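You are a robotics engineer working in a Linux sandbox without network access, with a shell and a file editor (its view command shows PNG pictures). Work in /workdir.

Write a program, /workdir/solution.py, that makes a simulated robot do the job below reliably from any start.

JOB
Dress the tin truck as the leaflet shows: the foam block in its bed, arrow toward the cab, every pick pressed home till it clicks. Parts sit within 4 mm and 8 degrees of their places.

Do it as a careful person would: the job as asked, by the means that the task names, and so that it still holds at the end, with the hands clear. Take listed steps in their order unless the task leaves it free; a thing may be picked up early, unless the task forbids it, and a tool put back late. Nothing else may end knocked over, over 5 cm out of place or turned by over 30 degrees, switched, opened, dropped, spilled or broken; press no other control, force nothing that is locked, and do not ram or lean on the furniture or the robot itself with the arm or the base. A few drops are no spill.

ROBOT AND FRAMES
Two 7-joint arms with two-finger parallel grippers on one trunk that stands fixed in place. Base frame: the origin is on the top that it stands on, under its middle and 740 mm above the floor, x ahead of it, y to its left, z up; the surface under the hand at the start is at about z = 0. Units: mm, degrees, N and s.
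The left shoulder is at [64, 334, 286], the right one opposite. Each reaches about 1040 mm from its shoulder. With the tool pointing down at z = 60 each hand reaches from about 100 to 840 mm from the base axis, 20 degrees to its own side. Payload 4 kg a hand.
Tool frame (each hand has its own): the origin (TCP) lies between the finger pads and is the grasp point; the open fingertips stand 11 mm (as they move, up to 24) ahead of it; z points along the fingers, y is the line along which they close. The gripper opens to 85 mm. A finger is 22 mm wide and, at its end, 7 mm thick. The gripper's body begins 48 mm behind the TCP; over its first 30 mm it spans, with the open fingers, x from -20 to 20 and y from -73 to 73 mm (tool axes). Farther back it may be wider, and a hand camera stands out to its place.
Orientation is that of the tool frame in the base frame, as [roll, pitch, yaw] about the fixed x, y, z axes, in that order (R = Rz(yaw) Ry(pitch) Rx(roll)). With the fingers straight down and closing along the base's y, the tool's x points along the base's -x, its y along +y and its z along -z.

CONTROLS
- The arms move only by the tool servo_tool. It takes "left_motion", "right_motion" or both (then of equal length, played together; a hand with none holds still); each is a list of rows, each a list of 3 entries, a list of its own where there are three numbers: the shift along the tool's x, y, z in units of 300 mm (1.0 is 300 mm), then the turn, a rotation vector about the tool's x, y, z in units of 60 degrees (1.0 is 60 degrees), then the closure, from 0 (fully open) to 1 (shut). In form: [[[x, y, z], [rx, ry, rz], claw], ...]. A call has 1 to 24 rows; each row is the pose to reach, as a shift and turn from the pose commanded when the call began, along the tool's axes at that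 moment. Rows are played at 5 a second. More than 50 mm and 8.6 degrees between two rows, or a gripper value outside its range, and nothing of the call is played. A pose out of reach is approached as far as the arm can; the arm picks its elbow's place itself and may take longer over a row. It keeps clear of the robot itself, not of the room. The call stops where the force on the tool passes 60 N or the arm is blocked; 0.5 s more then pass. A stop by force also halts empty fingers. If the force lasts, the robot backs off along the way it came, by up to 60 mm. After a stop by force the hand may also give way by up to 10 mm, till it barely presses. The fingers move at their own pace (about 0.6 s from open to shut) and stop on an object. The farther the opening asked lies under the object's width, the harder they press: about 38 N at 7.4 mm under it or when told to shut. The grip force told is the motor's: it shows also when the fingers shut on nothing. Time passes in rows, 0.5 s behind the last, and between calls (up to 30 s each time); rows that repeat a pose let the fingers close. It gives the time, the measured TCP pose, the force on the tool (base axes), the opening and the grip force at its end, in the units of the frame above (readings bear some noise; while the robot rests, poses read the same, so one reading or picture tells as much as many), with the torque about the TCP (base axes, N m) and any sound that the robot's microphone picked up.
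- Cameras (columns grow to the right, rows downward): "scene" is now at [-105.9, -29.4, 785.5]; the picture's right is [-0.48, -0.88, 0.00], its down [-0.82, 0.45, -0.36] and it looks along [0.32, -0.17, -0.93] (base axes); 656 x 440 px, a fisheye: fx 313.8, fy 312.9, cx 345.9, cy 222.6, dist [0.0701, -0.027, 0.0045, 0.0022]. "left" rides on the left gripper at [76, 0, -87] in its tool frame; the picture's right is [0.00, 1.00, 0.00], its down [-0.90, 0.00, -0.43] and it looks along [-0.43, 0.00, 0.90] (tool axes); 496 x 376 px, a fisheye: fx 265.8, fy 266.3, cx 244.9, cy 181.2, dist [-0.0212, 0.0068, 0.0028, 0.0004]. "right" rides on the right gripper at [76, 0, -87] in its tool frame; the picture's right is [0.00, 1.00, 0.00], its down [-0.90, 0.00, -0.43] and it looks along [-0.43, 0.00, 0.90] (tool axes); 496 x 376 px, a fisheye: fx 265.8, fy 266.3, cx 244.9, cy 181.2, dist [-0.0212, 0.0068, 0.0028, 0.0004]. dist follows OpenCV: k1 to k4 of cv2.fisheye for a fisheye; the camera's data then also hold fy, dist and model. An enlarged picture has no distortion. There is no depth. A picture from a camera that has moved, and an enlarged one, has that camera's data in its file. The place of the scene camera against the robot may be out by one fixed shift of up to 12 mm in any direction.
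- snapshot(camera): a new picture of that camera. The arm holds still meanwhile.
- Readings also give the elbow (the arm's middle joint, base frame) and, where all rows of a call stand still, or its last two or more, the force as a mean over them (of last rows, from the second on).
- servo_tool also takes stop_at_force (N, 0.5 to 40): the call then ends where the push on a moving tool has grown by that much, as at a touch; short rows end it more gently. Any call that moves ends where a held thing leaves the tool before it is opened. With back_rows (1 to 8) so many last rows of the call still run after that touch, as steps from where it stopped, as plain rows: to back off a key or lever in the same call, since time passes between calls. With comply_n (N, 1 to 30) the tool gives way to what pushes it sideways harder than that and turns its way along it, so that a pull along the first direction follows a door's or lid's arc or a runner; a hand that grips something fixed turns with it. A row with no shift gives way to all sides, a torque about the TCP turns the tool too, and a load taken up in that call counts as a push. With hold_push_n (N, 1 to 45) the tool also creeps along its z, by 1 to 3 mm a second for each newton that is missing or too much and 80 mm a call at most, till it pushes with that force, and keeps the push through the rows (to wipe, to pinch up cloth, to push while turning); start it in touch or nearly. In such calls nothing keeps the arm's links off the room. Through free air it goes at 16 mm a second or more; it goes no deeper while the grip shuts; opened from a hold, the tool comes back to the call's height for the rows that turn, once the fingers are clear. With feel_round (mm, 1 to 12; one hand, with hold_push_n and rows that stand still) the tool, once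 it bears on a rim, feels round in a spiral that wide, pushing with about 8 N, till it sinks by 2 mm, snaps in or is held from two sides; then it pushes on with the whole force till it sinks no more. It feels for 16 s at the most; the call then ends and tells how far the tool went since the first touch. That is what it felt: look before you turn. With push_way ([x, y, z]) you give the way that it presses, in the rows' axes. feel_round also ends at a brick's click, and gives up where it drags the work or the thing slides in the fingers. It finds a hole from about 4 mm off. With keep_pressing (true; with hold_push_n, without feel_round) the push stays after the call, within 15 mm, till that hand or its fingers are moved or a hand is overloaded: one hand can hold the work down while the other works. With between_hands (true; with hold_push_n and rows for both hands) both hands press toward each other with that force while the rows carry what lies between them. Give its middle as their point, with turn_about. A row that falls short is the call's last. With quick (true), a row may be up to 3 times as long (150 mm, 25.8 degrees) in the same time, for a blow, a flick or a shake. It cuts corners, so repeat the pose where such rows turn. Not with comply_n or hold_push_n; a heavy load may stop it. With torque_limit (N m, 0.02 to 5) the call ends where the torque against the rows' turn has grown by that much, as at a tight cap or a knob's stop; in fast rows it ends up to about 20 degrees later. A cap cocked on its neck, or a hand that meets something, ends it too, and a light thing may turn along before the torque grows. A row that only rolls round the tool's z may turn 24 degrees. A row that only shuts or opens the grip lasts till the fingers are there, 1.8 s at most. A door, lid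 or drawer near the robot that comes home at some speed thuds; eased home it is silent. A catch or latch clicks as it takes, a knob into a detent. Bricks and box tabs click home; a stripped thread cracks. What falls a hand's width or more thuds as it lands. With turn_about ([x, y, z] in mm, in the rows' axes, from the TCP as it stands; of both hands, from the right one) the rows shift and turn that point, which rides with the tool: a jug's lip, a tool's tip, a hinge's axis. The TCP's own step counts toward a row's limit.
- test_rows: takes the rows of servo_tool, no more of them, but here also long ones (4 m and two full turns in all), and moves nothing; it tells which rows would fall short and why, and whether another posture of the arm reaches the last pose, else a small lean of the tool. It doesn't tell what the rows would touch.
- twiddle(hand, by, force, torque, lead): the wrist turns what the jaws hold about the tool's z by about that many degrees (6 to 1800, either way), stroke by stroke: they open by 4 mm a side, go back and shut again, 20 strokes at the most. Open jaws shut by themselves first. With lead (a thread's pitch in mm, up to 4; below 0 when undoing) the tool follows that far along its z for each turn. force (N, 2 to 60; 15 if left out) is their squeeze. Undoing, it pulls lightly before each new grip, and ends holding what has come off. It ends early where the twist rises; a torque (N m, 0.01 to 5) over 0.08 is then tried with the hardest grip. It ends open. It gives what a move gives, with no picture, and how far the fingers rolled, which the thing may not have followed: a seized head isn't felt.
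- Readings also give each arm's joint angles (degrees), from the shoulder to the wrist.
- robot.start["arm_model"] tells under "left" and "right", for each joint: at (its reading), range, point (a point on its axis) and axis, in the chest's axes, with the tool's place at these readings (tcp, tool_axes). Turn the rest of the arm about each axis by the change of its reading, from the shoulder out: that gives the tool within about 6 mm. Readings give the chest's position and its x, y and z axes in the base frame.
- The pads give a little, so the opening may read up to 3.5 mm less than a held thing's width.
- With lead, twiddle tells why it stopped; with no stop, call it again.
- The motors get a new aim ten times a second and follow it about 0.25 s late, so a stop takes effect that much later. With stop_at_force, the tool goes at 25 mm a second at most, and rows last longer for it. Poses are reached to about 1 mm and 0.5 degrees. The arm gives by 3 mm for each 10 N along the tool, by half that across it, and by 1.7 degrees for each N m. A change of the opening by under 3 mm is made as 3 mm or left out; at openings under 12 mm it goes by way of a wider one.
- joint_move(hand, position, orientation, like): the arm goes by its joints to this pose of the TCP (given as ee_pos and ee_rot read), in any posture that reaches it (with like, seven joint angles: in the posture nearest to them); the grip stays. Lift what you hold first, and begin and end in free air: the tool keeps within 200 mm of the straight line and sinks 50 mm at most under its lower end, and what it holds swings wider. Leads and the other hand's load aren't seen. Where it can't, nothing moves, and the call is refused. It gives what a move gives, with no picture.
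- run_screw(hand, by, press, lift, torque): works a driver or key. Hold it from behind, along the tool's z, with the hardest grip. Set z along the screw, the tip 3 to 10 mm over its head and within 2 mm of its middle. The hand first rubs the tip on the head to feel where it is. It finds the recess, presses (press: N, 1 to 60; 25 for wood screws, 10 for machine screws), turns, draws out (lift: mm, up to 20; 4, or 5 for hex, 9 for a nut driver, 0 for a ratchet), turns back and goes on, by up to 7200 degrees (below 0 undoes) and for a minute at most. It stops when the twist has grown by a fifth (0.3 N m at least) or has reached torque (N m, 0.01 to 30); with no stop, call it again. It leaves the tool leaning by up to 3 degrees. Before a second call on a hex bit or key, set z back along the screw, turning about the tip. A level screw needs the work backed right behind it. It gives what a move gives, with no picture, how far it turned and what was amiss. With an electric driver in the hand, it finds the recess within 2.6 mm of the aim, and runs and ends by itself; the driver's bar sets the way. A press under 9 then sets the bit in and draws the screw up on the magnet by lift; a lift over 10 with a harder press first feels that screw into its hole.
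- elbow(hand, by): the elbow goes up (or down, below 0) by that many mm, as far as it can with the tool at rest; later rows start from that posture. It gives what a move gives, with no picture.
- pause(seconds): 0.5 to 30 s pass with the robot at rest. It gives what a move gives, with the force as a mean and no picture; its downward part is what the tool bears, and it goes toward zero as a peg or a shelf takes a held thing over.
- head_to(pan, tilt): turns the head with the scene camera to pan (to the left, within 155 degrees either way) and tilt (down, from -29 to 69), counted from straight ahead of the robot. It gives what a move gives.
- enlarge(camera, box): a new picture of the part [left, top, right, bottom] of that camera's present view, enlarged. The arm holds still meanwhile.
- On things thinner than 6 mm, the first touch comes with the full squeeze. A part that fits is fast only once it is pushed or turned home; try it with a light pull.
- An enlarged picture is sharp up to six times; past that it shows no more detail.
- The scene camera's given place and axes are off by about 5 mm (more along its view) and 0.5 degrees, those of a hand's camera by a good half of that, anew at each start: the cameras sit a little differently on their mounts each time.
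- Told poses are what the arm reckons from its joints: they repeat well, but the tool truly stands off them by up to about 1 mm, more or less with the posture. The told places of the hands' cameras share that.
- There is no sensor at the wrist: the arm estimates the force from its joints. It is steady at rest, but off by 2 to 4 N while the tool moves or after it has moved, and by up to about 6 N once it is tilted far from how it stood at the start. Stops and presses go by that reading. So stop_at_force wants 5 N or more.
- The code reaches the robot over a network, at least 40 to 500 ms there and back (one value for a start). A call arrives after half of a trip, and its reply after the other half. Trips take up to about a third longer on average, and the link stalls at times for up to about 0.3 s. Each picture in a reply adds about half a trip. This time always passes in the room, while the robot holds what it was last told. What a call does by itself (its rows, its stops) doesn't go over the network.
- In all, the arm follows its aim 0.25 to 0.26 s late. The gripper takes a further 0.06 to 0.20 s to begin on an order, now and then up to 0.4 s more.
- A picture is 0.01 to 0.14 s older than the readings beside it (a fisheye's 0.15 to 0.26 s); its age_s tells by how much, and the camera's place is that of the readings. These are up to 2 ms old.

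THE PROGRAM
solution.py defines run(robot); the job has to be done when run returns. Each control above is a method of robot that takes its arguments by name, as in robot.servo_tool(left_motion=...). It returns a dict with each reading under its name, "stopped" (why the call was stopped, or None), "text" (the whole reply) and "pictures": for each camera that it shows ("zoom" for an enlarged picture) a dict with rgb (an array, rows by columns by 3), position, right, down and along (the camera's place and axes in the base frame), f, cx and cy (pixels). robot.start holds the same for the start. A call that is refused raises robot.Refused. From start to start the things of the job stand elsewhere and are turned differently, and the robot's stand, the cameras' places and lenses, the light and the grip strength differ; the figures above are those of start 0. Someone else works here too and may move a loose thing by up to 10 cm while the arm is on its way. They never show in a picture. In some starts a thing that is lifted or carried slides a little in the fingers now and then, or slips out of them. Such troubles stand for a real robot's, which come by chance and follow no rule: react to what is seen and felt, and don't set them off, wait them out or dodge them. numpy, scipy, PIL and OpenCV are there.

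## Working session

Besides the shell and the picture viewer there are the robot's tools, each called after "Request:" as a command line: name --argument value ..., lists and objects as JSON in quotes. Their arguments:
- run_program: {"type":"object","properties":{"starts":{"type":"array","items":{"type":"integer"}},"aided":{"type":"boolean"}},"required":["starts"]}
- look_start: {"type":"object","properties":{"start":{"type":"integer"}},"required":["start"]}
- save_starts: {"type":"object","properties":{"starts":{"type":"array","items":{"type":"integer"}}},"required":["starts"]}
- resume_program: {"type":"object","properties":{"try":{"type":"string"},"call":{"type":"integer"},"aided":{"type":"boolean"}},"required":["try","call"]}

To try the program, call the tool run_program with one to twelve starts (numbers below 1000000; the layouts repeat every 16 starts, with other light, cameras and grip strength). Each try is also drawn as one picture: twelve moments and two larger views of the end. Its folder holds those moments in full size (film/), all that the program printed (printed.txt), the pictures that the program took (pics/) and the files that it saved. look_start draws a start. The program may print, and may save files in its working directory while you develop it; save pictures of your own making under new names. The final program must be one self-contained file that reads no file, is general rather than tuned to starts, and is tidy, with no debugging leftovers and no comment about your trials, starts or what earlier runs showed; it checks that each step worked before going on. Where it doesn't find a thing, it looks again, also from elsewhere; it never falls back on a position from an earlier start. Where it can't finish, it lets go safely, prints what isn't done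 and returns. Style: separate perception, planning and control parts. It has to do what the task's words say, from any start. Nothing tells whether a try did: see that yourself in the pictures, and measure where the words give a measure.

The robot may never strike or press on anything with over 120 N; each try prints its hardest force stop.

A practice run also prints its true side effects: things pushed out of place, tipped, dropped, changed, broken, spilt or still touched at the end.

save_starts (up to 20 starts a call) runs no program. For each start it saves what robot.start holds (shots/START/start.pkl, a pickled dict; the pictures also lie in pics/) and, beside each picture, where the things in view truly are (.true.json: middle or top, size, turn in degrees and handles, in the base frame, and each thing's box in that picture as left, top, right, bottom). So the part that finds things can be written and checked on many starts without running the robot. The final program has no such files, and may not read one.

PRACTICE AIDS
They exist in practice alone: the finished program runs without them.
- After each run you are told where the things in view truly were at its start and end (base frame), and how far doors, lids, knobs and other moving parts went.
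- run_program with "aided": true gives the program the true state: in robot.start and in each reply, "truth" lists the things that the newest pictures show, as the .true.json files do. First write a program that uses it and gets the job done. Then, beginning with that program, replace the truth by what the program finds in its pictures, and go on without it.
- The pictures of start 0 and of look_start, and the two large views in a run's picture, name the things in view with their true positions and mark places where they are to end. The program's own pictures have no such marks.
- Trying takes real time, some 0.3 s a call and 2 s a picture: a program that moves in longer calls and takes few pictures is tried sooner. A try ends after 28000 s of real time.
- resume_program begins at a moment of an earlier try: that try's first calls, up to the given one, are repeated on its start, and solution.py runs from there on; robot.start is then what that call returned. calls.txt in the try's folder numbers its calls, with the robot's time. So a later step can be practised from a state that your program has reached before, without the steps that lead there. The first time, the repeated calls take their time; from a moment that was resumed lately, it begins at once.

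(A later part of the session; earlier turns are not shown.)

```bash
cd /workdir && cat src/40_picture* src/42_large*
```

```text
# =============================================================================
# Perception: pictures
# =============================================================================

# Each colour is a stretch in the plane (log red/green, log green/blue), counted from the table's grey.
PALETTE = {
    "grey": [(-0.08, -0.1), (0.0, 0.02)], "tin": [(0.0, 0.07), (0.02, 0.1)], "cream": [(0.02, 0.16), (0.06, 0.26)],
    "wood": [(0.14, 0.27), (0.23, 0.43)], "orange": [(0.31, 0.45), (0.6, 0.85)], "yellow": [(0.1, 0.72), (0.25, 1.6)],
    "red": [(0.42, 0.27), (1.1, 0.36)], "pink": [(0.42, -0.01), (0.7, -0.04)], "purple": [(0.2, -0.26), (0.55, -0.7)],
    "stem": [(-0.07, 0.31), (-0.13, 0.6)], "foam": [(-0.16, 0.27), (-0.18, 0.36)]}
CHROMA_LOW, CHROMA_STEP, CHROMA_CELLS = -0.9, 0.0125, 208


@functools.lru_cache(maxsize=None)
def colour_table():
    """For each colour, how surely each cell of the chroma plane belongs to it."""
    cells = grid(*[CHROMA_LOW + CHROMA_STEP * (np.arange(CHROMA_CELLS) + 0.5)] * 2)
    distances = []
    for a, b in map(np.array, PALETTE.values()):
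        share = np.clip((cells - a) @ (b - a) / np.sum((b - a) ** 2), 0, 1)
        distances.append(np.linalg.norm(cells - a - share[:, None] * (b - a), axis=1))
    likelihood = np.exp((np.min(distances, 0) - distances) / 0.025)
    return dict(zip(PALETTE, (likelihood / likelihood.sum(0)).astype(np.float32)))


@dataclass(eq=False)
class Camera:
    name: str
    mount: np.ndarray = field(default_factory=lambda: np.eye(4))      # its true place, from its told one
    grey: np.ndarray = field(default_factory=lambda: np.zeros(2))     # the chroma that it gives the table


class Picture:
    """A picture with its camera's place and lens, and the robot's parts (as balls) that may hide things in it."""

    def __init__(self, data, camera, robot_balls):
        self.rgb, self.camera, self.robot_balls, self.maps = np.asarray(data["rgb"]), camera, robot_balls, {}
        axes = Rotation.from_matrix(np.array([data["right"], data["down"], data["along"]], float).T).as_matrix()
        self.told = pose(axes, data["position"])
        self.focal = np.array([data["f"], data.get("fy", data["f"])], float)
        self.middle = np.array([data["cx"], data["cy"]], float)
        self.lens = np.array(data["dist"]) if data.get("model") == "fisheye" else None
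        self.size = np.array(self.rgb.shape[1::-1])

    @property
    def frame(self):
        return self.told @ self.camera.mount

    @property
    def eye(self):
        return self.frame[:3, 3]

    def _lens_factor(self, angle):
        return np.polyval(np.append(self.lens[::-1], 1), angle * angle)

    def project(self, points, frame=None):
        frame = self.frame if frame is None else frame
        local = (points - frame[:3, 3]) @ frame[:3, :3]
        if self.lens is None:
            scale = 1 / np.maximum(local[..., 2], 1e-3)
        else:
            off = np.maximum(np.hypot(local[..., 0], local[..., 1]), 1e-6)
            angle = np.arctan2(off, local[..., 2])
            scale = angle * self._lens_factor(angle) / off
        return local[..., :2] * scale[..., None] * self.focal + self.middle

    def rays(self, pixels):
        flat = (np.asarray(pixels, float) - self.middle) / self.focal
        if self.lens is None:
            depth = np.ones(flat.shape[:-1])
        else:
            angle = off = np.maximum(np.linalg.norm(flat, axis=-1), 1e-6)
            for _ in range(6):
                angle = off / self._lens_factor(angle)
            depth = off / np.tan(angle)
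        return unit(np.concatenate([flat, depth[..., None]], -1)) @ self.frame[:3, :3].T

    def on_level(self, pixels, height):
        """Where the pixels' rays meet a level plane."""
        rays = self.rays(pixels)
        return self.eye + rays * ((height - self.eye[2]) / np.minimum(rays[..., 2:], -1e-3))

    def aim(self, height):
        """Where the middle of the view meets a level plane."""
        ray = self.rays(self.size / (2, 2 if self.lens is None else 3.4))
        return self.eye + ray * (self.eye[2] - height) / max(0.3, -ray[2])

    def holds(self, pixels, border=0):
        return ((pixels >= border) & (pixels <= self.size - 1 - border)).all(-1)

    def pixels_per_mm(self, point):
        return self.focal[0] / np.linalg.norm(point - self.eye)

    def sees(self, point, border=0):
        """Whether a point lies in the picture, above the part that the fingers hide."""
        pixel = self.project(point)
        return self.holds(pixel, border) & ((self.lens is None) | (pixel[..., 1] < FINGER_ROW))

    def logs(self):
        return np.log(cv2.GaussianBlur(self.rgb.astype(np.float32), (0, 0), 0.7) + 6)

    def chroma(self):
        return -np.diff(self.logs(), axis=-1)

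    def map(self, colour, blur=0.0):
        """How surely each pixel has the colour; "light" is the log brightness against the table's."""
        blur = round(blur)
        if "cells" not in self.maps:
            cells = np.clip((self.chroma() - self.camera.grey - CHROMA_LOW) / CHROMA_STEP, 0, CHROMA_CELLS - 1)
            self.maps["cells"] = (cells.astype(int) @ (CHROMA_CELLS, 1)).astype(np.uint16)
        if (colour, blur) not in self.maps:
            if blur:
                values = cv2.GaussianBlur(self.map(colour), (0, 0), blur)
            elif colour == "light":
                light = self.logs().mean(-1)
                table = light[self.map("grey") > 0.5]
                values = light - np.percentile(table if table.size > light.size / 8 else light, 60)
            elif colour == "black":
                plain = self.map("grey") + self.map("tin") + self.map("cream")
                values = plain * np.clip((-0.28 - self.map("light")) / 0.25, 0, 1)
            elif colour == "white":
                values = (self.map("tin") + self.map("cream") / 2) * np.clip((self.map("light") + 0.4) / 0.4, 0, 1)
            else:
                values = colour_table()[colour][self.maps["cells"]]
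            self.maps[colour, blur] = values.astype(np.float32)
        return self.maps[colour, blur]

    def forget(self, colour):
        self.maps = {key: values for key, values in self.maps.items() if key[0] != colour}

    def read(self, colours, points, blur=0.0):
        """Map values at points (..., sample, k, 3) with one colour for each sample; nan outside the picture."""
        pixels, values = self.project(points), np.empty(points.shape[:-1], np.float32)
        for colour in set(colours):
            some = np.asarray(colours) == colour
            values[..., some, :] = look_up(self.map(colour, blur), pixels[..., some, :, :])
        return values


def look_up(image, pixels):
    flat = np.clip(pixels.reshape(-1, 2), -9, 9999).astype(np.float32)
    padded = np.resize(flat, (-(-len(flat) // 512), 512, 2))
    values = cv2.remap(image, padded, None, cv2.INTER_LINEAR, borderValue=np.nan)
    return values.ravel()[:len(flat)].reshape(pixels.shape[:-1])


def table_grey(pictures):
    """The commonest chroma on the table."""
    found = []
    for picture in pictures:
        pixels = grid(*(range(0, size, 6) for size in picture.size))
        x, y, _ = picture.on_level(pixels, 0).T
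        inside = pixels[(x > 80) & (x < 520) & (y > -850) & (y < 350)].astype(int)
        found.append(cv2.blur(picture.chroma(), (5, 5))[inside[:, 1], inside[:, 0]])
    counts, *edges = np.histogram2d(*np.vstack(found).T, bins=[np.arange(-0.4, 0.5, 0.01)] * 2)
    peak = np.unravel_index(cv2.GaussianBlur(counts, (0, 0), 1.5).argmax(), counts.shape)
    return np.array([edge[index] + 0.005 for edge, index in zip(edges, peak)])
# =============================================================================
# Perception: the truck, the racks, the easel and the foam
# =============================================================================

MAP_CELL, MAP_X, MAP_Y = 5.0, np.arange(-200, 750, 5.0), np.arange(-1050, 450, 5.0)


def plan_view(pictures, colour, height):
    """A colour's map on a level plane, as a mean of the steepest views."""
    points = grid(MAP_X, MAP_Y, [height])
    total, weight = np.zeros(len(points)), np.full(len(points), 1e-4)
    for picture in pictures:
        share = picture.sees(points, 2) * unit(picture.eye - points)[:, 2] ** 12
        total += share * np.nan_to_num(look_up(picture.map(colour, 1), picture.project(points)))
        weight += share
    return (total / weight).reshape(len(MAP_X), len(MAP_Y)).astype(np.float32)


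def best_rectangle(plan, length, width):
    """Where a filled rectangle stands out best from its surroundings, and how well."""
    reach = int(np.hypot(length, width) / 2 / MAP_CELL) + 5
    cells = grid(*[np.arange(-reach, reach + 1) * MAP_CELL] * 2, [0])
    best = (-1.0, None)
    for yaw in range(0, 180, 4):
        over = (np.abs(place(turn(Z, -yaw), cells))[:, :2] - (length / 2, width / 2)).max(1)
        inside, round_it = over < 0, (over > 3) & (over < 20)
        kernel = (inside / inside.sum() - round_it / round_it.sum()).reshape(2 * reach + 1, -1)
        match = cv2.filter2D(plan, -1, kernel.astype(np.float32), borderType=cv2.BORDER_CONSTANT)
        i, j = np.unravel_index(match.argmax(), match.shape)
        best = max(best, (float(match[i, j]), upright(MAP_X[i], MAP_Y[j], yaw)), key=lambda item: item[0])
    return best


def settle(score, frame, reach, swing, rounds=4):
    """Shift and turn an upright frame to where `score` is highest."""
    steps = grid(*[np.linspace(-1, 1, 7)] * 3)
    for _ in range(rounds):
        frames = frame @ upright(*(steps * (reach, reach, swing)).T)
        scores = score(frames)
        frame, reach, swing = frames[scores.argmax()], reach * 0.45, swing * 0.45
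    return frame, float(scores.max())


def edge_values(outline, frames, picture, inset):
    """The colours' values just inside and just outside an outline."""
    points, normals = outline.contour(frames, picture.eye)
    inset = np.broadcast_to(inset, outline.slack.shape)[:, None]
    pairs = points[..., None, :] + normals[..., None, :] * (inset * (-1, 1))[..., None]
    blur = 0.6 * inset.min() * picture.pixels_per_mm(points.reshape(-1, 3).mean(0))
    return np.moveaxis(picture.read(outline.colour, pairs, blur), -1, 0)


def outline_score(outline, pictures, inset):
    def score(frames):
        contrasts = np.concatenate([np.subtract(*edge_values(outline, frames, picture, inset))
                                    for picture in pictures], -1)
        return np.nansum(contrasts, -1) / max(20, np.isfinite(contrasts).sum(-1).mean())
    return score


def find_rack(pictures, box):
    match, frame = best_rectangle(plan_view(pictures, "wood", box[5]), 2 * box[1], 2 * box[3])
    if match < 0.5:
        return None
    close = [picture for picture in pictures if picture.lens is None]
    return settle(outline_score(block_outline("wood", box), close, 3.0), frame, 9, 4)[0]


def rim_score(pictures, width):
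    """How much brighter the bed's rim is than what lies to either side of it."""
    rear, front, side, height = BED_RIM.values()
    runs = [np.linspace(a, b, 24) for a, b in (((rear + 6, -side, height), (front, -side, height)),
                                               ((rear + 6, side, height), (front, side, height)),
                                               ((rear, 6 - side, height), (rear, side - 6, height)))]
    points = np.vstack([run[:, None] + width * np.outer((0, -1, 1), across) for run, across in zip(runs, (Y, Y, X))])

    def score(frames):
        total, count = 0.0, 0.0
        for picture in pictures:
            places = place(frames, points.reshape(-1, 3)).reshape(len(frames), 3, -1, 3, 3)
            blur = 0.3 * width * picture.pixels_per_mm(places[0, 0, 0, 0])
            light = look_up(picture.map("light", blur), picture.project(places))
            ridge = np.minimum(light[..., :1] - light[..., 1:], 0.25)
            ridge = 0.75 * ridge.min(-1) + 0.25 * ridge.max(-1)
            total, count = total + np.nansum(ridge, (1, 2)), count + np.isfinite(ridge).sum((1, 2))
        return total / np.maximum(count, 72)
    return score


def find_table(pictures):
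    """The table's edges (near x, far x, right y, left y)."""
    plan = plan_view(pictures, "grey", 0) - 0.3
    ahead, across = plan[:, (MAP_Y > -850) & (MAP_Y < 300)].mean(1), plan[(MAP_X > 150) & (MAP_X < 500)].mean(0)
    ahead, across = np.cumsum(ahead), np.cumsum(across)
    return np.array([-90, MAP_X[ahead.argmax()], MAP_Y[across.argmin()], MAP_Y[across.argmax()]]) + MAP_CELL / 2


def over_table(table, x, y, margin=0.0):
    return (x > table[0] + margin) & (x < table[1] - margin) & (y > table[2] + margin) & (y < table[3] - margin)


def find_truck(pictures, table):
    """The truck's frame: on the table under its middle, x toward the cab."""
    plan = plan_view(pictures, "white", 90) * (over_table(table, MAP_X[:, None], MAP_Y, 50) & (MAP_X[:, None] > 60))
    match, frame = best_rectangle(plan, 425, 175)
    if match < 0.25:
        return None
    close = [picture for picture in pictures if picture.lens is None]
    tries = [settle(rim_score(close, 5.0), frame @ upright(x, y, flip), 9, 4, 2)
             for flip in (0, 180) for x in (-16, 0, 16) for y in (-14, 0, 14)]
    return settle(rim_score(close, 3.5), max(tries, key=lambda item: item[1])[0], 3, 1.5, 3)[0]


def fit_truck(pictures, guess):
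    """The truck's frame from near pictures of its bed, and how well the rim shows there."""
    to_bed = shift(BED_FLOOR * (1, 1, 0))
    bed, match = guess @ to_bed, 0.0
    for width, reach, swing in ((4.0, 9, 3), (2.5, 2, 1)):
        rim = rim_score(pictures, width)
        bed, match = settle(lambda beds: rim(beds @ inverse(to_bed)), bed, reach, swing, 3)
    return bed @ inverse(to_bed), match


def find_easel(pictures):
    """The frame of the leaflet's easel: at the middle of its foot, x toward its reader."""
    along, up = np.linspace(-200, 200, 30), np.array([-0.44, 0, 0.9])
    edges = [(y * Y, up) for y in along] + [(side * Y * 210 + up * h, -side * Y)
                                            for side in (-1, 1) for h in np.linspace(10, 200, 12)]

    def scorer(inset):
        points = np.array([(point + inset * inward, point - inset * inward) for point, inward in edges])

        def score(frames):
            total = 0.0
            for picture in pictures:
                places = place(frames, points.reshape(-1, 3)).reshape(len(frames), -1, 2, 3)
                paper = picture.map("light", inset / 6) - 0.8 * picture.map("grey", inset / 6)
                light = look_up(paper, picture.project(places))
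                step = np.clip(light[..., 0] - light[..., 1], -0.5, 0.5) * picture.sees(places[..., 0, :])
                total = total + np.nansum(step, -1)
            return total / len(edges) / len(pictures)
        return score

    pictures = [picture for picture in pictures if picture.lens is not None and picture.eye[1] < -250
                and picture.eye[0] < 350]
    frames = upright(*grid(np.arange(-20, 230, 12), np.arange(-760, -520, 16), range(-12, 13, 4)).T)
    frame, match = settle(scorer(5.0), frames[scorer(12.0)(frames).argmax()], 14, 4)
    return frame if match > 0.06 else None


def find_foam(pictures):
    """A first idea of the foam's frame; its ends may be swapped."""
    plan = plan_view(pictures, "foam", 70) + plan_view(pictures, "stem", 70)
    match, frame = best_rectangle(plan, 162, 107)
    return frame if match > 0.45 else None


def find_ring(picture, centre, frame, reach):
    """The pixel at the middle of a hole's ring that lies within `reach` of `centre`, or None."""
    scale = 4.0 if reach < 6 else 2.5
    half = int((reach + 9) * scale)
    offsets = grid(*[(np.arange(2 * half + 1) - half) / scale] * 2)[:, ::-1].reshape(2 * half + 1, -1, 2)
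    plane = frame[:3, :2].T
    if not picture.sees(centre, 8):
        return None
    patch = cv2.remap(picture.rgb, picture.project(centre + offsets @ plane).astype(np.float32), None,
                      cv2.INTER_CUBIC, borderMode=cv2.BORDER_REPLICATE).astype(np.float32)
    logs, radius = np.log(patch + 8), np.linalg.norm(offsets, axis=-1)
    trim = slice(half - int(8.5 * scale), half + int(8.5 * scale) + 1)

    def mean_over(inner, outer, image=logs):
        band = np.clip((radius - inner) * scale + 0.5, 0, 1) * np.clip((outer - radius) * scale + 0.5, 0, 1)
        return cv2.filter2D(image, -1, (band[trim, trim] / band.sum()).astype(np.float32))

    ring = mean_over(3.8, 6.2)
    unevenness = np.sqrt(np.maximum(mean_over(3.8, 6.2, logs * logs) - ring ** 2, 0).sum(-1))
    match = (np.linalg.norm(ring - mean_over(7.2, 8.4), axis=-1) + 0.35 * (ring - mean_over(-1, 2.6)).sum(-1)
             - 2 * unevenness - 9 * (radius > reach))
    if match.max() < 0.35:
        return None
    middle = offsets.reshape(-1, 2)[match.argmax()]
    spokes, radii = turn(Z, np.arange(0, 360, 7.5))[:, :2, 0], np.arange(4.7, 8.8, 0.125)
    circle = np.column_stack([spokes, np.ones(len(spokes))])
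    for _ in range(2):
        places = (middle + spokes[:, None] * radii[:, None]) * scale + half
        profile = cv2.remap(patch, places.astype(np.float32), None, cv2.INTER_LINEAR)
        change = np.median(profile[:, -6:].mean(1) - profile[:, :6].mean(1), axis=0)
        slope = np.maximum(np.diff(profile, axis=1) @ change, 0) ** 3
        edge, weight = slope @ (radii[1:] + radii[:-1]) / 2 / (slope.sum(1) + 1e-9), np.ones(len(spokes))
        for _ in range(5):
            fit = np.linalg.lstsq(circle * weight[:, None], edge * weight, rcond=None)[0]
            weight = 1 / (1 + ((edge - circle @ fit) / 0.25) ** 2)
        middle = middle + fit[:2]
    if abs(fit[2] - RING_RADIUS) > 0.7 or np.median(np.abs(edge - circle @ fit)) > 0.2:
        return None
    return picture.project(centre + middle @ plane)


def find_rings(picture, foam, reach, holes=range(len(HOLES))):
    """The rings that are in view near their expected places, as {hole: pixel}."""
    pixels = {hole: find_ring(picture, place(foam, HOLES[hole]), foam, reach) for hole in holes}
    return {hole: pixel for hole, pixel in pixels.items() if pixel is not None}


def ring_misses(picture, rings, foam, frame=None):
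    """In millimetres, how far the rings seen are from where the foam's frame puts them."""
    holes = place(foam, HOLES[list(rings)])
    miss = picture.project(holes, frame) - np.array(list(rings.values()))
    return miss.ravel() / picture.pixels_per_mm(holes[0])


def fit_foam(sightings, guess, slack=(20, 20, 20, 10, 10, 10)):
    """The foam's frame from (picture, rings) pairs, and the typical miss."""
    def misses(step):
        return np.concatenate([ring_misses(picture, rings, guess @ nudge(step)) for picture, rings in sightings])

    step = least_squares(lambda step: np.append(misses(step) / 0.2, step / slack), np.zeros(6), loss="soft_l1").x
    return guess @ nudge(step), float(np.median(np.abs(misses(step))))


def locate_foam(picture, guess, holes):
    """The foam's frame by its rings, from a rough guess whose ends may be swapped; None if they aren't there."""
    guess = max((guess, guess @ turn(Z, 180)), key=lambda frame: len(find_rings(picture, frame, 11, holes)))
    for reach in (11, 4):
        rings = find_rings(picture, guess, reach, holes)
        if len(rings) < len(holes) / 2:
            return None
        guess, miss = fit_foam([(picture, rings)], guess, (20, 20, 5, 1.5, 1.5, 10))
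    return (guess, rings) if miss < 0.4 else None


def calibrate(sightings, foam):
    """Correct the mount of the camera that saw the resting foam from several sides.

    Gives the foam's frame and the typical miss.
    """
    def misses(steps):
        return np.concatenate([ring_misses(picture, rings, foam @ nudge(steps[:6]), picture.told @ nudge(steps[6:]))
                               for picture, rings in sightings])

    slack = np.array([50, 50, 50, 3, 3, 20, 3, 3, 4, 0.4, 0.4, 0.4])
    steps = least_squares(lambda steps: np.append(misses(steps) / 1.5, steps / slack), np.zeros(12)).x
    sightings[0][0].camera.mount = nudge(steps[6:])
    return foam @ nudge(steps[:6]), float(np.sqrt(np.mean(misses(steps) ** 2)))
```

```bash
cd /workdir && cat src/44_picks* src/46_scene*
```

```text
# =============================================================================
# Perception: the picks
# =============================================================================

CLEAR, SURE, LIKELY, UNSEEN = 0.6, 0.48, 0.36, 0.3    # scores of a pick, and of its parts that no picture shows


@dataclass(eq=False)
class Pick:
    kind: Kind
    frame: np.ndarray
    score: float = 0.0
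    spread: float = 9.0    # how far its head or tip may be off

    @property
    def head(self):
        return place(self.frame, self.kind.head * Z)

    @property
    def tip(self):
        return place(self.frame, self.kind.tip)

    @property
    def middle(self):
        return place(self.frame, (self.kind.top - self.kind.foot) / 2 * Z)

    @property
    def balls(self):
        return place_balls(self.frame, self.kind.balls)

    def overlaps(self, other):
        return min(np.linalg.norm(self.head - other.head) - 25, apart(self.frame, other.frame)[0] - 10) < 0


def in_view(kind, frame, picture, screens):
    """Which of a pick's outline samples neither the screens, the robot nor its own head hide."""
    offsets = kind.outline.contour(frame, picture.eye)[0] - picture.eye
    rays, distance = unit(offsets), np.linalg.norm(offsets, axis=-1)
    free = screens.plus(robot=picture.robot_balls).depth(picture.eye, rays) > distance - 3
    head = place_balls(frame, kind.balls[kind.balls[:, 3] > 10])
    if len(head):
        free &= (ball_depth(head, picture.eye, rays) > distance) | (kind.outline.part == "head")
    return free


def pick_score(kind, views, inset=1.5):
    """How well a pick shows in (picture, frames, samples in view) triples: 1 at best."""
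    stem = kind.outline.part == "stem"
    total, count = 0.2 * UNSEEN, 0.2
    for picture, frames, free in views:
        inside, outside = edge_values(kind.outline, frames, picture, np.where(stem, inset, 2.5 if kind is SIGN else 5))
        value = inside - np.where(stem | (kind is SIGN), 1, 0.6) * outside
        seen = np.isfinite(value) & free
        total, count = total + np.where(seen, value, 0), count + seen
    return (total / count) @ np.where(stem, kind.stem_share / stem.sum(), (1 - kind.stem_share) / (~stem).sum())


def edge_offsets(outline, frame, picture, reach):
    """For each sample: its place, its outward direction, how far out the edge is seen, and how clearly."""
    points, normals = outline.contour(frame, picture.eye)
    steps = np.linspace(-1, 1, 29) * (reach + 1.5 + 1.5 * outline.slack[:, None])
    values = picture.read(outline.colour, points[:, None] + normals[:, None] * steps[..., None])
    seen = np.isfinite(values).all(1)
    values, rows = np.nan_to_num(values), np.arange(len(points))
    total = np.cumsum(values - 0.5, 1)
    run = total - np.minimum(np.minimum.accumulate(total, 1), 0)
    last = run.argmax(1)
    after = np.minimum(last + 1, 28)
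    spacing = steps[:, 1] - steps[:, 0]
    share = (values[rows, last] - 0.5) / np.maximum(values[rows, last] - values[rows, after], 1e-3)
    clear = np.clip(run[rows, last] * spacing / 0.8, 0, 1) * (last < 27) * seen
    return points, normals, steps[rows, last] + np.clip(share, 0, 1) * spacing, clear


def fit_pick(kind, guess, pictures, screens, drift, handle=None, slack=(15, 15, 15, 20, 20, 30),
             reaches=(7, 5, 3, 2, 1.5, 1)):
    """Fit a pick to the edges in the pictures.

    `drift` is how far each camera may be off. `slack` is how far the guess may be off, along and about the axes
    of `handle`.
    """
    handle = guess @ shift(kind.head * Z) if handle is None else handle
    prior = 1 / np.concatenate([slack, np.repeat(np.broadcast_to(drift, len(pictures)), 3)]) ** 2
    steps, frame = np.zeros(len(prior)), guess
    for reach in reaches:
        rows = []
        for index, picture in enumerate(pictures):
            own = slice(6 + 3 * index, 9 + 3 * index)
            points, normals, offset, clear = edge_offsets(kind.outline, shift(steps[own]) @ frame, picture, reach)
            slope = np.zeros((len(points), len(steps)))
            slope[:, :3], slope[:, own] = normals @ handle[:3, :3], normals
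            slope[:, 3:6] = np.radians(np.cross(points - place(handle, steps[:3]), normals) @ handle[:3, :3])
            noise = np.hypot(kind.outline.slack, 0.4 / picture.pixels_per_mm(points[0]))
            rows.append((slope, offset, clear * in_view(kind, frame, picture, screens), noise))
        slopes, offsets, clear, noise = map(np.concatenate, zip(*rows))
        change = np.zeros(len(steps))
        for tolerance in (reach, reach / 2, reach / 4, reach / 4):
            weight = clear / noise ** 2 / (1 + (offsets - slopes @ change) ** 2 / (noise ** 2 + tolerance ** 2)) ** 2
            information = (slopes.T * weight) @ slopes + np.diag(prior)
            change = np.linalg.solve(information, slopes.T @ (weight * offsets) - prior * steps)
        steps += change
        frame = handle @ nudge(steps[:6]) @ inverse(handle) @ guess
    views = [(picture, shift(offset) @ frame, in_view(kind, frame, picture, screens))
             for picture, offset in zip(pictures, steps[6:].reshape(-1, 3))]
    ends = place(inverse(handle) @ frame, [kind.tip, kind.head * Z])
    levers = [np.hstack([np.eye(3), np.radians(np.cross(np.eye(3), end)).T]) for end in ends]
    covariance = np.linalg.inv(information)[:6, :6]
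    spread = np.sqrt(max(np.linalg.eigvalsh(lever @ covariance @ lever.T)[-1] for lever in levers))
    return Pick(kind, frame, float(pick_score(kind, views)), float(spread))


def resting_pick(kind, guess, pictures, screens, drift):
    """Fit a pick; its score suffers if it would float in the air or sink into something."""
    pick = fit_pick(kind, guess, pictures, screens, drift)
    balls = pick.balls
    gaps = screens.gaps(balls)
    sunk = -min(gaps[kind.balls[:, 2] > 0].min(), (balls[:, 2] - balls[:, 3]).min())
    pick.score -= 0.01 * (max(0, sunk - 3 * drift - 3) + max(0, gaps.min() - 3 * drift - 3))
    if kind is SIGN and not any(shows_lettering(pick.frame, picture) for picture in pictures):
        pick.score -= 0.25
    return pick


def shows_lettering(frame, picture):
    """Whether the middle of the sign's nearer face is lighter than its black borders."""
    face = 2.5 * np.sign(place(inverse(frame), picture.eye)[1])
    points = place(frame, grid(np.arange(-24, 25), [face], SIGN.head + np.array([-9, 0, 9]))).reshape(-1, 3, 3)
    low, middle, high = look_up(picture.map("light"), picture.project(points)).mean(0)
    return middle - max(low, high) > 0.12


@functools.lru_cache(maxsize=None)
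def attitudes(count, rolls, sweep=180):
    """Turns whose z axes are spread evenly over all directions; x is level at the first roll."""
    height, heading = 1 - (2 * np.arange(count) + 1) / count, np.arange(count) * 137.508
    frames = turn(Z, heading) @ turn(X, np.degrees(np.arccos(height)))
    return (frames[:, None] @ turn(Z, np.arange(rolls) * sweep / rolls)).reshape(-1, 4, 4)


def rough_scores(kind, frames, pictures):
    return pick_score(kind, [(picture, frames, True) for picture in pictures], 2.8)


def frames_through(kind, anchor, height, pictures):
    """The likeliest frames of a pick whose axis, at `height`, passes through `anchor`."""
    frames = shift(anchor) @ attitudes(*((1500, 3) if kind.flat else (500, 1))) @ shift(-height * Z)
    frames = frames[place(frames, [kind.tip, kind.top * Z])[..., 2].min(1) > -12]
    scores = rough_scores(kind, frames, pictures) + 0.03 * frames[:, 2, 2] * (not kind.flat)
    for _ in range(3):
        best = frames[scores.argmax()]
        scores[angle_between(frames[:, :3, 2], best[:3, 2]) < 12] = -1
        yield best


def peaks(picture, colour, size):
    """Pixels at which a patch of a colour, about `size` pixels in radius, stands out, and by how much."""
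    shrink = max(1, int(size / 4))
    small = cv2.resize(picture.map(colour), None, fx=1 / shrink, fy=1 / shrink, interpolation=cv2.INTER_AREA)
    patch, round_it = (cv2.GaussianBlur(small, (0, 0), share * size / shrink) for share in (0.55, 1.3))
    response = 2 * (patch - round_it)
    rows, columns = np.nonzero((response >= cv2.dilate(response, np.ones((7, 7)))) & (response > 0.2))
    return zip((np.column_stack([columns, rows]) + 0.5) * shrink - 0.5, response[rows, columns])


def anchors(colour, radius, rest, pictures, plausible):
    """Points at which the pictures agree on a patch of a colour, the best first; `rest` is its usual height."""
    heights, found = np.arange(4, 230, 4.0), []
    sizes = {picture: radius * picture.pixels_per_mm(picture.aim(rest)) for picture in pictures}
    for picture in pictures:
        for pixel, response in peaks(picture, colour, sizes[picture]):
            points = picture.on_level(np.tile(pixel, (len(heights), 1)), heights[:, None])
            total, count = np.zeros(len(heights)), np.full(len(heights), 0.3)
            for other in pictures:
                share = other.sees(points, 3) * unit(other.eye - points)[:, 2] ** 2
                if share.any():
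                    total += share * np.nan_to_num(look_up(other.map(colour, 0.3 * sizes[other]), other.project(points)))
                    count += share
            agreement = total / count + 0.1 * np.exp(-((heights - rest) / 15) ** 2)
            best = agreement.argmax()
            if picture.sees(points[best]) and unit(picture.eye - points[best])[2] > 0.25:
                found.append((agreement[best] * np.sqrt(response) * (1 if picture.lens is None else 0.8), points[best]))
    points = []
    for _, point in sorted(found, key=lambda item: -item[0]):
        if all(np.linalg.norm(point - other) > 22 for other in points) and plausible(point):
            points.append(point)
    return points


def clearest(pictures, point, count=4):
    """The pictures that show a point best."""
    seeing = [picture for picture in pictures if picture.sees(point, 5)]
    return sorted(seeing, key=lambda picture: -picture.pixels_per_mm(point) * unit(picture.eye - point)[2])[:count]


def candidates(kind, count, pictures, screens, seats, plausible, drift, known):
    """Picks of a kind that the pictures may show: standing in one of the seats, or at a patch of colour."""
    found = []
    for seat in seats:
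        frames = seat @ turn(Z, np.arange(0, 180, 12.0) if kind.flat else np.zeros(1))
        showing = clearest(pictures, place(seat, kind.head * Z))
        scores = rough_scores(kind, frames, showing) if showing else np.zeros(1)
        if scores.max() > 0.2:
            found.append(resting_pick(kind, frames[scores.argmax()], showing, screens, drift))
    rest = 5 if kind.flat else kind.girth / 2
    searches = [(kind.colour, 13 if kind.flat else 0.45 * kind.girth, rest, kind.head), ("stem", 6, rest + 2, 3)]
    for colour, radius, rest, height in searches[:1 if kind is SIGN else 2]:
        tries = count + 3
        for anchor in anchors(colour, radius, rest, pictures, plausible):
            clear = [pick for pick in distinct(found, known) if pick.score > CLEAR]
            if len(clear) >= count or not tries:
                break
            if all(ball_room(pick.balls, np.array([[*anchor, 0]])) > 8 for pick in clear + known):
                showing, tries = clearest(pictures, anchor), tries - 1
                found += [resting_pick(kind, frame, showing, screens, drift)
                          for frame in frames_through(kind, anchor, height, showing)]
    return [pick for pick in found if pick.score > LIKELY and plausible(pick.head)]


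def distinct(picks, known=()):
    """The best of the picks, without those that stand for the same thing as a better or a known one."""
    kept = []
    for pick in sorted(picks, key=lambda pick: -pick.score):
        if not any(pick.overlaps(other) for other in [*kept, *known]):
            kept.append(pick)
    return kept


def find_picks(wanted, pictures, screens, seats, plausible, drift, known=()):
    """As many as can be found of the `wanted` kinds, other than the `known` picks."""
    found, chosen = [], []
    for kind in sorted(set(wanted), key=SEARCH_ORDER.index):
        clear = [pick for pick in found if pick.score > CLEAR]
        found += candidates(kind, wanted.count(kind), pictures, screens, seats, plausible, drift, [*known, *clear])
        for picture in pictures:
            picture.forget(kind.colour)
    for pick in sorted(found, key=lambda pick: -pick.score):
        if sum(other.kind is pick.kind for other in chosen) < wanted.count(pick.kind):
            chosen += distinct([pick], [*known, *chosen])
    return chosen
# =============================================================================
# Perception: what is known about the table
# =============================================================================

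BOXES = {"truck": TRUCK_BOXES, "easel": EASEL_BOXES, "foam": FOAM_BOXES,
         **{name: boxes for name, (boxes, _) in RACKS.items()}}
UNSURVEYED = np.array([(-300, 800, -1100, 400, 0, 270.0)])


class Scene:
    """The frames of the large things, the loose picks, and the picks that are home."""

    def __init__(self):
        self.table, self.frames, self.loose, self.home, self.loaded = None, {}, [], {}, False

    def read_survey(self, pictures):
        """Find the large things; gives the names of those that are still missing."""
        self.table = find_table(pictures)
        found = {"truck": find_truck(pictures, self.table), "foam": find_foam(pictures), "easel": find_easel(pictures),
                 **{name: find_rack(pictures, boxes[0]) for name, (boxes, _) in RACKS.items()}}
        self.frames.update({name: frame for name, frame in found.items() if frame is not None})
        return [name for name in BOXES if name not in self.frames]

    def move_foam(self, foam):
        """Note a new place of the foam; the truck and the picks in the foam go with it."""
        if self.loaded:
            moved = foam @ inverse(self.frames["foam"]) @ self.frames["truck"]
            self.frames["truck"] = upright(*moved[:2, 3], yaw_of(moved))
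        self.frames["foam"] = foam

    def hole(self, index):
        return self.frames["foam"] @ shift(HOLES[index])

    def free_holes(self):
        return [index for index in range(len(HOLES)) if index not in self.home]

    def missing(self):
        """The kinds of the picks that are neither home nor known to lie about."""
        kinds = [LEAFLET[index][0] for index in self.free_holes()]
        for pick in self.loose:
            if pick.kind in kinds:
                kinds.remove(pick.kind)
        return kinds

    def fixtures(self):
        """Everything but the arms and the loose picks."""
        boxes = {name: (frame, BOXES[name]) for name, frame in self.frames.items()}
        balls = {"mast": HEAD_MAST, **{hand + " column": column_balls(hand) for hand in HANDS},
                 **{f"home {index}": place_balls(self.hole(index), kind.balls) for index, kind in self.home.items()}}
        return World(boxes if self.table is not None else {"unsurveyed": (np.eye(4), UNSURVEYED)}, balls)

    def world(self, spared=None):
        loose = {f"loose {k}": pick.balls for k, pick in enumerate(self.loose) if pick is not spared}
        return self.fixtures().plus(**loose)

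    def seats(self):
        """The frames of all holes in which a loose pick may stand."""
        racks = [self.frames[name] @ shift(hole) for name, (_, holes) in RACKS.items() if name in self.frames
                 for hole in holes]
        return racks + [self.hole(index) @ shift(5 * Z) for index in self.free_holes() if self.loaded]

    def plausible(self, point):
        """Whether a part of a loose pick can be there."""
        return (over_table(self.table, *point[:2], -45)
                and self.fixtures().without(*RACKS).room(np.array([[*point, 0]]), table=False) > -3)

    def find(self, kinds, pictures, drift, spared=None):
        known = [pick for pick in self.loose if pick is not spared]
        return find_picks(kinds, pictures, self.fixtures(), self.seats(), self.plausible, drift, known)
```

```bash
cd /workdir && cat src/50_world* src/52_views*
```

```text
# =============================================================================
# Planning: obstacles and routes
# =============================================================================

ROLLS = np.arange(0, 360, 15.0)


class World:
    """What the arms must keep clear of: the table, the wall, and named groups of boxes and balls."""

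    def __init__(self, boxes=(), balls=()):
        self.boxes, self.balls = dict(boxes), dict(balls)    # name: (frame, boxes) and name: balls

    def without(self, *names):
        return World(*({name: item for name, item in group.items() if name not in names}
                       for group in (self.boxes, self.balls)))

    def plus(self, **balls):
        return World(self.boxes, {**self.balls, **balls})

    def gaps(self, balls, enough=60.0, table=True):
        """Each ball's distance to the nearest obstacle, up to `enough`."""
        flat = balls.reshape(-1, 4).astype(np.float32)
        points, radius = flat[:, :3], flat[:, 3]
        gap = np.minimum(WALL_Y - points[:, 1], radius + enough)
        if table:
            gap = np.minimum(gap, points[:, 2])
        reach = (radius + enough) ** 2
        for frame, boxes in self.boxes.values():
            local = place(inverse(frame), points).astype(np.float32)
            near = np.flatnonzero(outside_box(local, boxes[:, 0::2].min(0), boxes[:, 1::2].max(0)) < reach)
            for box in boxes:
                gap[near] = np.minimum(gap[near], box_distance(local[near], box[0::2], box[1::2]))
        for group in self.balls.values():
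            low, high = (group[:, :3] - group[:, 3:]).min(0), (group[:, :3] + group[:, 3:]).max(0)
            near = np.flatnonzero(outside_box(points, low, high) < reach)
            for part in np.array_split(near, len(near) // 8000 + 1):
                gap[part] = np.minimum(gap[part], (cdist(points[part], group[:, :3]) - group[:, 3]).min(1))
        return (gap - radius).reshape(balls.shape[:-1])

    def room(self, balls, enough=60.0, table=True):
        return self.gaps(balls, enough, table).min(-1)

    def depth(self, origins, rays):
        """How far rays run before they meet a box or a ball."""
        origins = np.broadcast_to(origins, rays.shape)
        depth = np.full(rays.shape[:-1], np.inf)
        for frame, boxes in self.boxes.values():
            start, along = place(inverse(frame), origins)[..., None, :], (rays @ frame[:3, :3])[..., None, :] + 1e-9
            low, high = (boxes[:, 0::2] - start) / along, (boxes[:, 1::2] - start) / along
            enter, leave = np.minimum(low, high).max(-1), np.maximum(low, high).min(-1)
            depth = np.minimum(depth, np.where((enter < leave) & (enter > 0), enter, np.inf).min(-1))
        for balls in self.balls.values():
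            depth = np.minimum(depth, ball_depth(balls, origins, rays))
        return depth


def ball_depth(balls, origins, rays):
    """How far rays run before they meet a ball; balls round a ray's origin don't count."""
    centres = balls[:, :3]
    along = rays @ centres.T - (origins * rays).sum(-1, keepdims=True)
    outside = ((centres ** 2).sum(1) - balls[:, 3] ** 2 - 2 * origins @ centres.T
               + (origins * origins).sum(-1, keepdims=True))
    meets = (along > 0) & (outside > 0) & (along ** 2 > outside)
    return np.where(meets, along - np.sqrt(np.abs(along ** 2 - outside)), np.inf).min(-1)


def outside_box(points, low, high):
    """Squared distance of points from a box."""
    over = points - np.clip(points, low.astype(points.dtype), high.astype(points.dtype))
    return np.einsum("ij,ij->i", over, over)


def box_distance(points, low, high):
    over = np.maximum(low - points, points - high)
    return np.linalg.norm(np.maximum(over, 0), axis=1) + np.minimum(over.max(1), 0)


def ball_room(some, others):
    """Distance between two sets of balls, for stacks of them."""
    a, b = some[..., :3], others[..., :3]
    square = (a * a).sum(-1)[..., :, None] + (b * b).sum(-1)[..., None, :] - 2 * a @ np.swapaxes(b, -1, -2)
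    return (np.sqrt(np.maximum(square, 0)) - some[..., :, None, 3] - others[..., None, :, 3]).min((-1, -2))


def link_room(world, hand, joints):
    """Room round the arm's links, and between the gripper and the arm that carries it."""
    tool, links = arm_balls(hand, joints)
    bulk = place_balls(tool, HAND_BULK)
    own = np.minimum(ball_room(bulk, links[..., :5, :]), ball_room(links[..., 9:, :], column_balls(hand)))
    return np.minimum(world.without(hand + " column").room(links), own + 10)


def reachable(world, hand, tools, joint_margin=4.0, link_margin=15.0):
    """Which tool poses the arm can take, and its joint angles there."""
    joints = posture(hand, tools)
    wrist = tools[..., :3, 3] - HAND_LENGTH * tools[..., :3, 2] - SHOULDER[hand]
    good = np.array((joint_room(joints) > joint_margin) & (np.hypot(wrist[..., 0], wrist[..., 1]) > 90))
    good[good] = link_room(world, hand, joints[good]) > link_margin
    return good, joints


def effort(start, joints):
    """Roughly the seconds that it takes from one posture to another."""
    change = np.abs(joints - start)
    return (change.max(-1) + 0.3 * change.sum(-1)) / 60


def posture_cost(joints):
    return 0.1 * np.maximum(0, 20 - joint_room(joints))


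def plan_route(world, hand, start, goal, balls, margin=30.0):
    """Tool poses along a free way between two postures; `balls` are the gripper and its load."""
    def room(joints):
        tools = forward(hand, joints)[0]
        return np.minimum(world.room(place_balls(tools, balls), margin + 1), link_room(world, hand, joints))

    def leg(a, b, step):
        return np.linspace(a, b, int(np.abs(a - b).max() / step) + 2)

    def is_free(corners):
        joints = np.vstack([leg(a, b, 2.5) for a, b in zip(corners, corners[1:])])
        wanted = np.minimum(margin, np.minimum(first + 0.5 * np.abs(joints - start).max(1),
                                               last + 0.5 * np.abs(joints - goal).max(1)) - 3)
        return all((room(joints[k::4]) >= wanted[k::4]).all() for k in range(min(4, len(joints))))

    def detours():
        yield []
        ends = forward(hand, np.array([start, goal]))[0]
        for rise in (70, 150, 240):
            raised = posture(hand, shift(rise * Z) @ ends)
            raised += 360 * np.round((np.array([start, goal]) - raised) / 360)
            raised = [joints for joints in raised if joint_room(joints) > 0]
            yield from ([joints] for joints in raised)
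            yield raised
        random = np.random.default_rng(0)
        vias = start + (goal - start) * random.random((600, 7)) + random.normal(size=(600, 7)) * DETOUR_SPREAD
        vias = vias[(joint_room(vias) > 3) & reachable(world, hand, forward(hand, vias)[0])[0]]
        vias = vias[room(vias) >= margin]
        vias = vias[np.argsort(effort(start, vias) + effort(goal, vias))][:60]
        out = [via for via in vias if is_free([start, via])]
        back = [via for via in vias if is_free([via, goal])]
        pairs = sorted(((a, b) for a in out for b in back),
                       key=lambda pair: effort(start, pair[0]) + effort(*pair) + effort(pair[1], goal))
        yield from map(list, pairs[:80])

    first, last = room(np.array([start, goal]))
    for vias in detours():
        corners = [start, *vias, goal]
        if is_free(corners):
            return forward(hand, np.vstack([leg(a, b, 0.5) for a, b in zip(corners, corners[1:])]))[0]
    raise NoWay(f"no free way for the {hand} arm")
# =============================================================================
# Planning: where to look from
# =============================================================================

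SURVEY = [("left", 500, -80), ("left", 500, 160), ("left", 210, 150), ("right", 160, -760), ("right", 160, -540),
          ("right", 470, -760), ("right", 470, -540), ("right", 500, -310), ("right", 240, -310), ("right", 150, -90)]
SURVEY_HEIGHT, SURVEY_BOX = 510.0, (130, 0, 360, 230)
PARKING = {"left": np.array([350.0, 270, 420]), "right": np.array([300.0, -620, 420])}


def directions_round(leans, step=30):
    """Unit vectors that lean from the vertical by these angles, to all sides."""
    return np.vstack([(turn(Z, np.arange(0, 360, step if lean else 360.0)) @ turn(Y, lean))[:, :3, 2]
                      for lean in leans])


def eyes_round(spot, leans, distances, step=30):
    return np.vstack([spot + distance * directions_round(leans, step) for distance in distances])


def looking_poses(spot, eyes):
    """For each eye, the tool poses at all rolls whose camera sees `spot` in the free part of its picture."""
    frames = frame_along(spot - eyes, eyes)[:, None] @ turn(Z, ROLLS)
    return frames @ inverse(CAMERA_MOUNT @ turn(X, FREE_VIEW_TILT))


def best_pose(world, hand, start, tools, costs, balls, margin=25.0):
    """The cheapest of the tool poses that is free and within reach, with its cost; else (None, inf)."""
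    tools, costs = tools.reshape(-1, 4, 4), np.broadcast_to(costs, tools.shape[:-2]).ravel()
    joints = posture(hand, tools)
    costs = costs + 0.6 * effort(start, joints) + posture_cost(joints)
    order = [k for k in np.argsort(costs) if np.isfinite(costs[k])]
    order = np.array(order, int)[joint_room(joints[order]) > 8]
    for part in np.array_split(order, len(order) // 60 + 1):
        part = part[reachable(world, hand, tools[part], 8.0, 25.0)[0]]
        part = part[world.room(place_balls(tools[part], balls)) > margin]
        if len(part):
            return tools[part[0]], costs[part[0]]
    return None, np.inf


def hidden_share(world, eyes, points):
    """For each eye, the share of the points that something hides."""
    offsets = points - eyes[:, None]
    return (world.depth(eyes[:, None], unit(offsets)) < np.linalg.norm(offsets, axis=-1) - 3).mean(1)


def sameness(spot, eyes, earlier, enough):
    """For each eye, from 0 to 1, how much its line of sight repeats one of the earlier eyes'."""
    angles = [angle_between(eyes - spot, eye - spot) for eye in earlier] + [np.full(len(eyes), 90.0)]
    return np.clip(1 - np.min(np.minimum(angles, 180 - np.array(angles)), 0) / enough, 0, 1)


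def pick_view_costs(world, pick, eyes, earlier):
    """How badly each eye would show a pick that was seen from the `earlier` ones."""
    kind, sights = pick.kind, unit(pick.middle - eyes)
    stem = place(pick.frame, kind.outline.centre[kind.outline.part == "stem"][::2])
    head = pick.balls[kind.balls[:, 3] > 10]
    costs = (9 * hidden_share(world.plus(head=head) if len(head) else world, eyes, stem)
             + 3 * hidden_share(world, eyes, place(pick.frame, np.outer([kind.head, kind.top], Z)))
             + 9 * sameness(pick.middle, eyes, earlier, 55) + 4 * (sights @ pick.frame[:3, 2]) ** 2
             + 0.008 * np.linalg.norm(pick.middle - eyes, axis=1))
    if kind.flat:
        costs += 8 * np.maximum(0, 0.6 - np.abs(sights @ pick.frame[:3, 1]))
    return costs


def backdrop_costs(world, table, kind, eyes, stems):
    """For each eye, how badly the stem would stand out from what lies behind it."""
    rays = unit(stems - eyes[:, None])
    alike = World({name: item for name, item in world.boxes.items() if name in (RACKS if kind is SIGN else ["foam"])},
                  {name: item for name, item in world.balls.items() if name.startswith(("home", "loose"))})
    bad = alike.depth(stems, rays) < np.inf
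    if kind is SIGN or kind is CREAM:
        ends = stems + rays * (stems[..., 2:] / np.maximum(-rays[..., 2:], 1e-3))
        bad = bad | ~over_table(table, ends[..., 0], ends[..., 1], 10)
    return (5 if kind is not CREAM else 2) * bad.mean(1)


def showing_poses(world, table, kind, grip, frame):
    """Tool poses near an insertion that show the hand's camera both the hole and the stem, with their costs."""
    steps = np.arange(-135, 136, 22.5)
    shifts = grid(steps, steps, kind.foot + np.array([45, 70, 100, 130]))
    frames = shift(shifts) @ frame
    tools = frames @ grip.tool
    cameras, hole = tools @ CAMERA_MOUNT, frame[:3, 3]
    eyes, local = cameras[:, :3, 3], place(inverse(cameras), hole)
    ring = hole + 7 * directions_round([90], 60) + Z
    in_hand = World(balls={"hand": np.vstack([hand_balls(grip.width), place_balls(inverse(grip.tool), kind.balls)])})
    rays = unit(place(inverse(tools), ring) - CAMERA_MOUNT[:3, 3])
    blocked = (in_hand.depth(CAMERA_MOUNT[:3, 3], rays) < np.inf).mean(1) + hidden_share(world, eyes, ring)
    outside = (np.abs(local[:, :2]) > local[:, 2:] * (0.9, 0.68)).any(1)
    stems = place(frames, np.outer([-kind.foot, -kind.foot / 2, 0], Z))
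    return tools, (8 * np.minimum(3 * blocked + outside, 1) + 0.06 * angle_between(eyes - hole, Z)
                   + 0.008 * np.linalg.norm(shifts, axis=1) + backdrop_costs(world, table, kind, eyes, stems))
```

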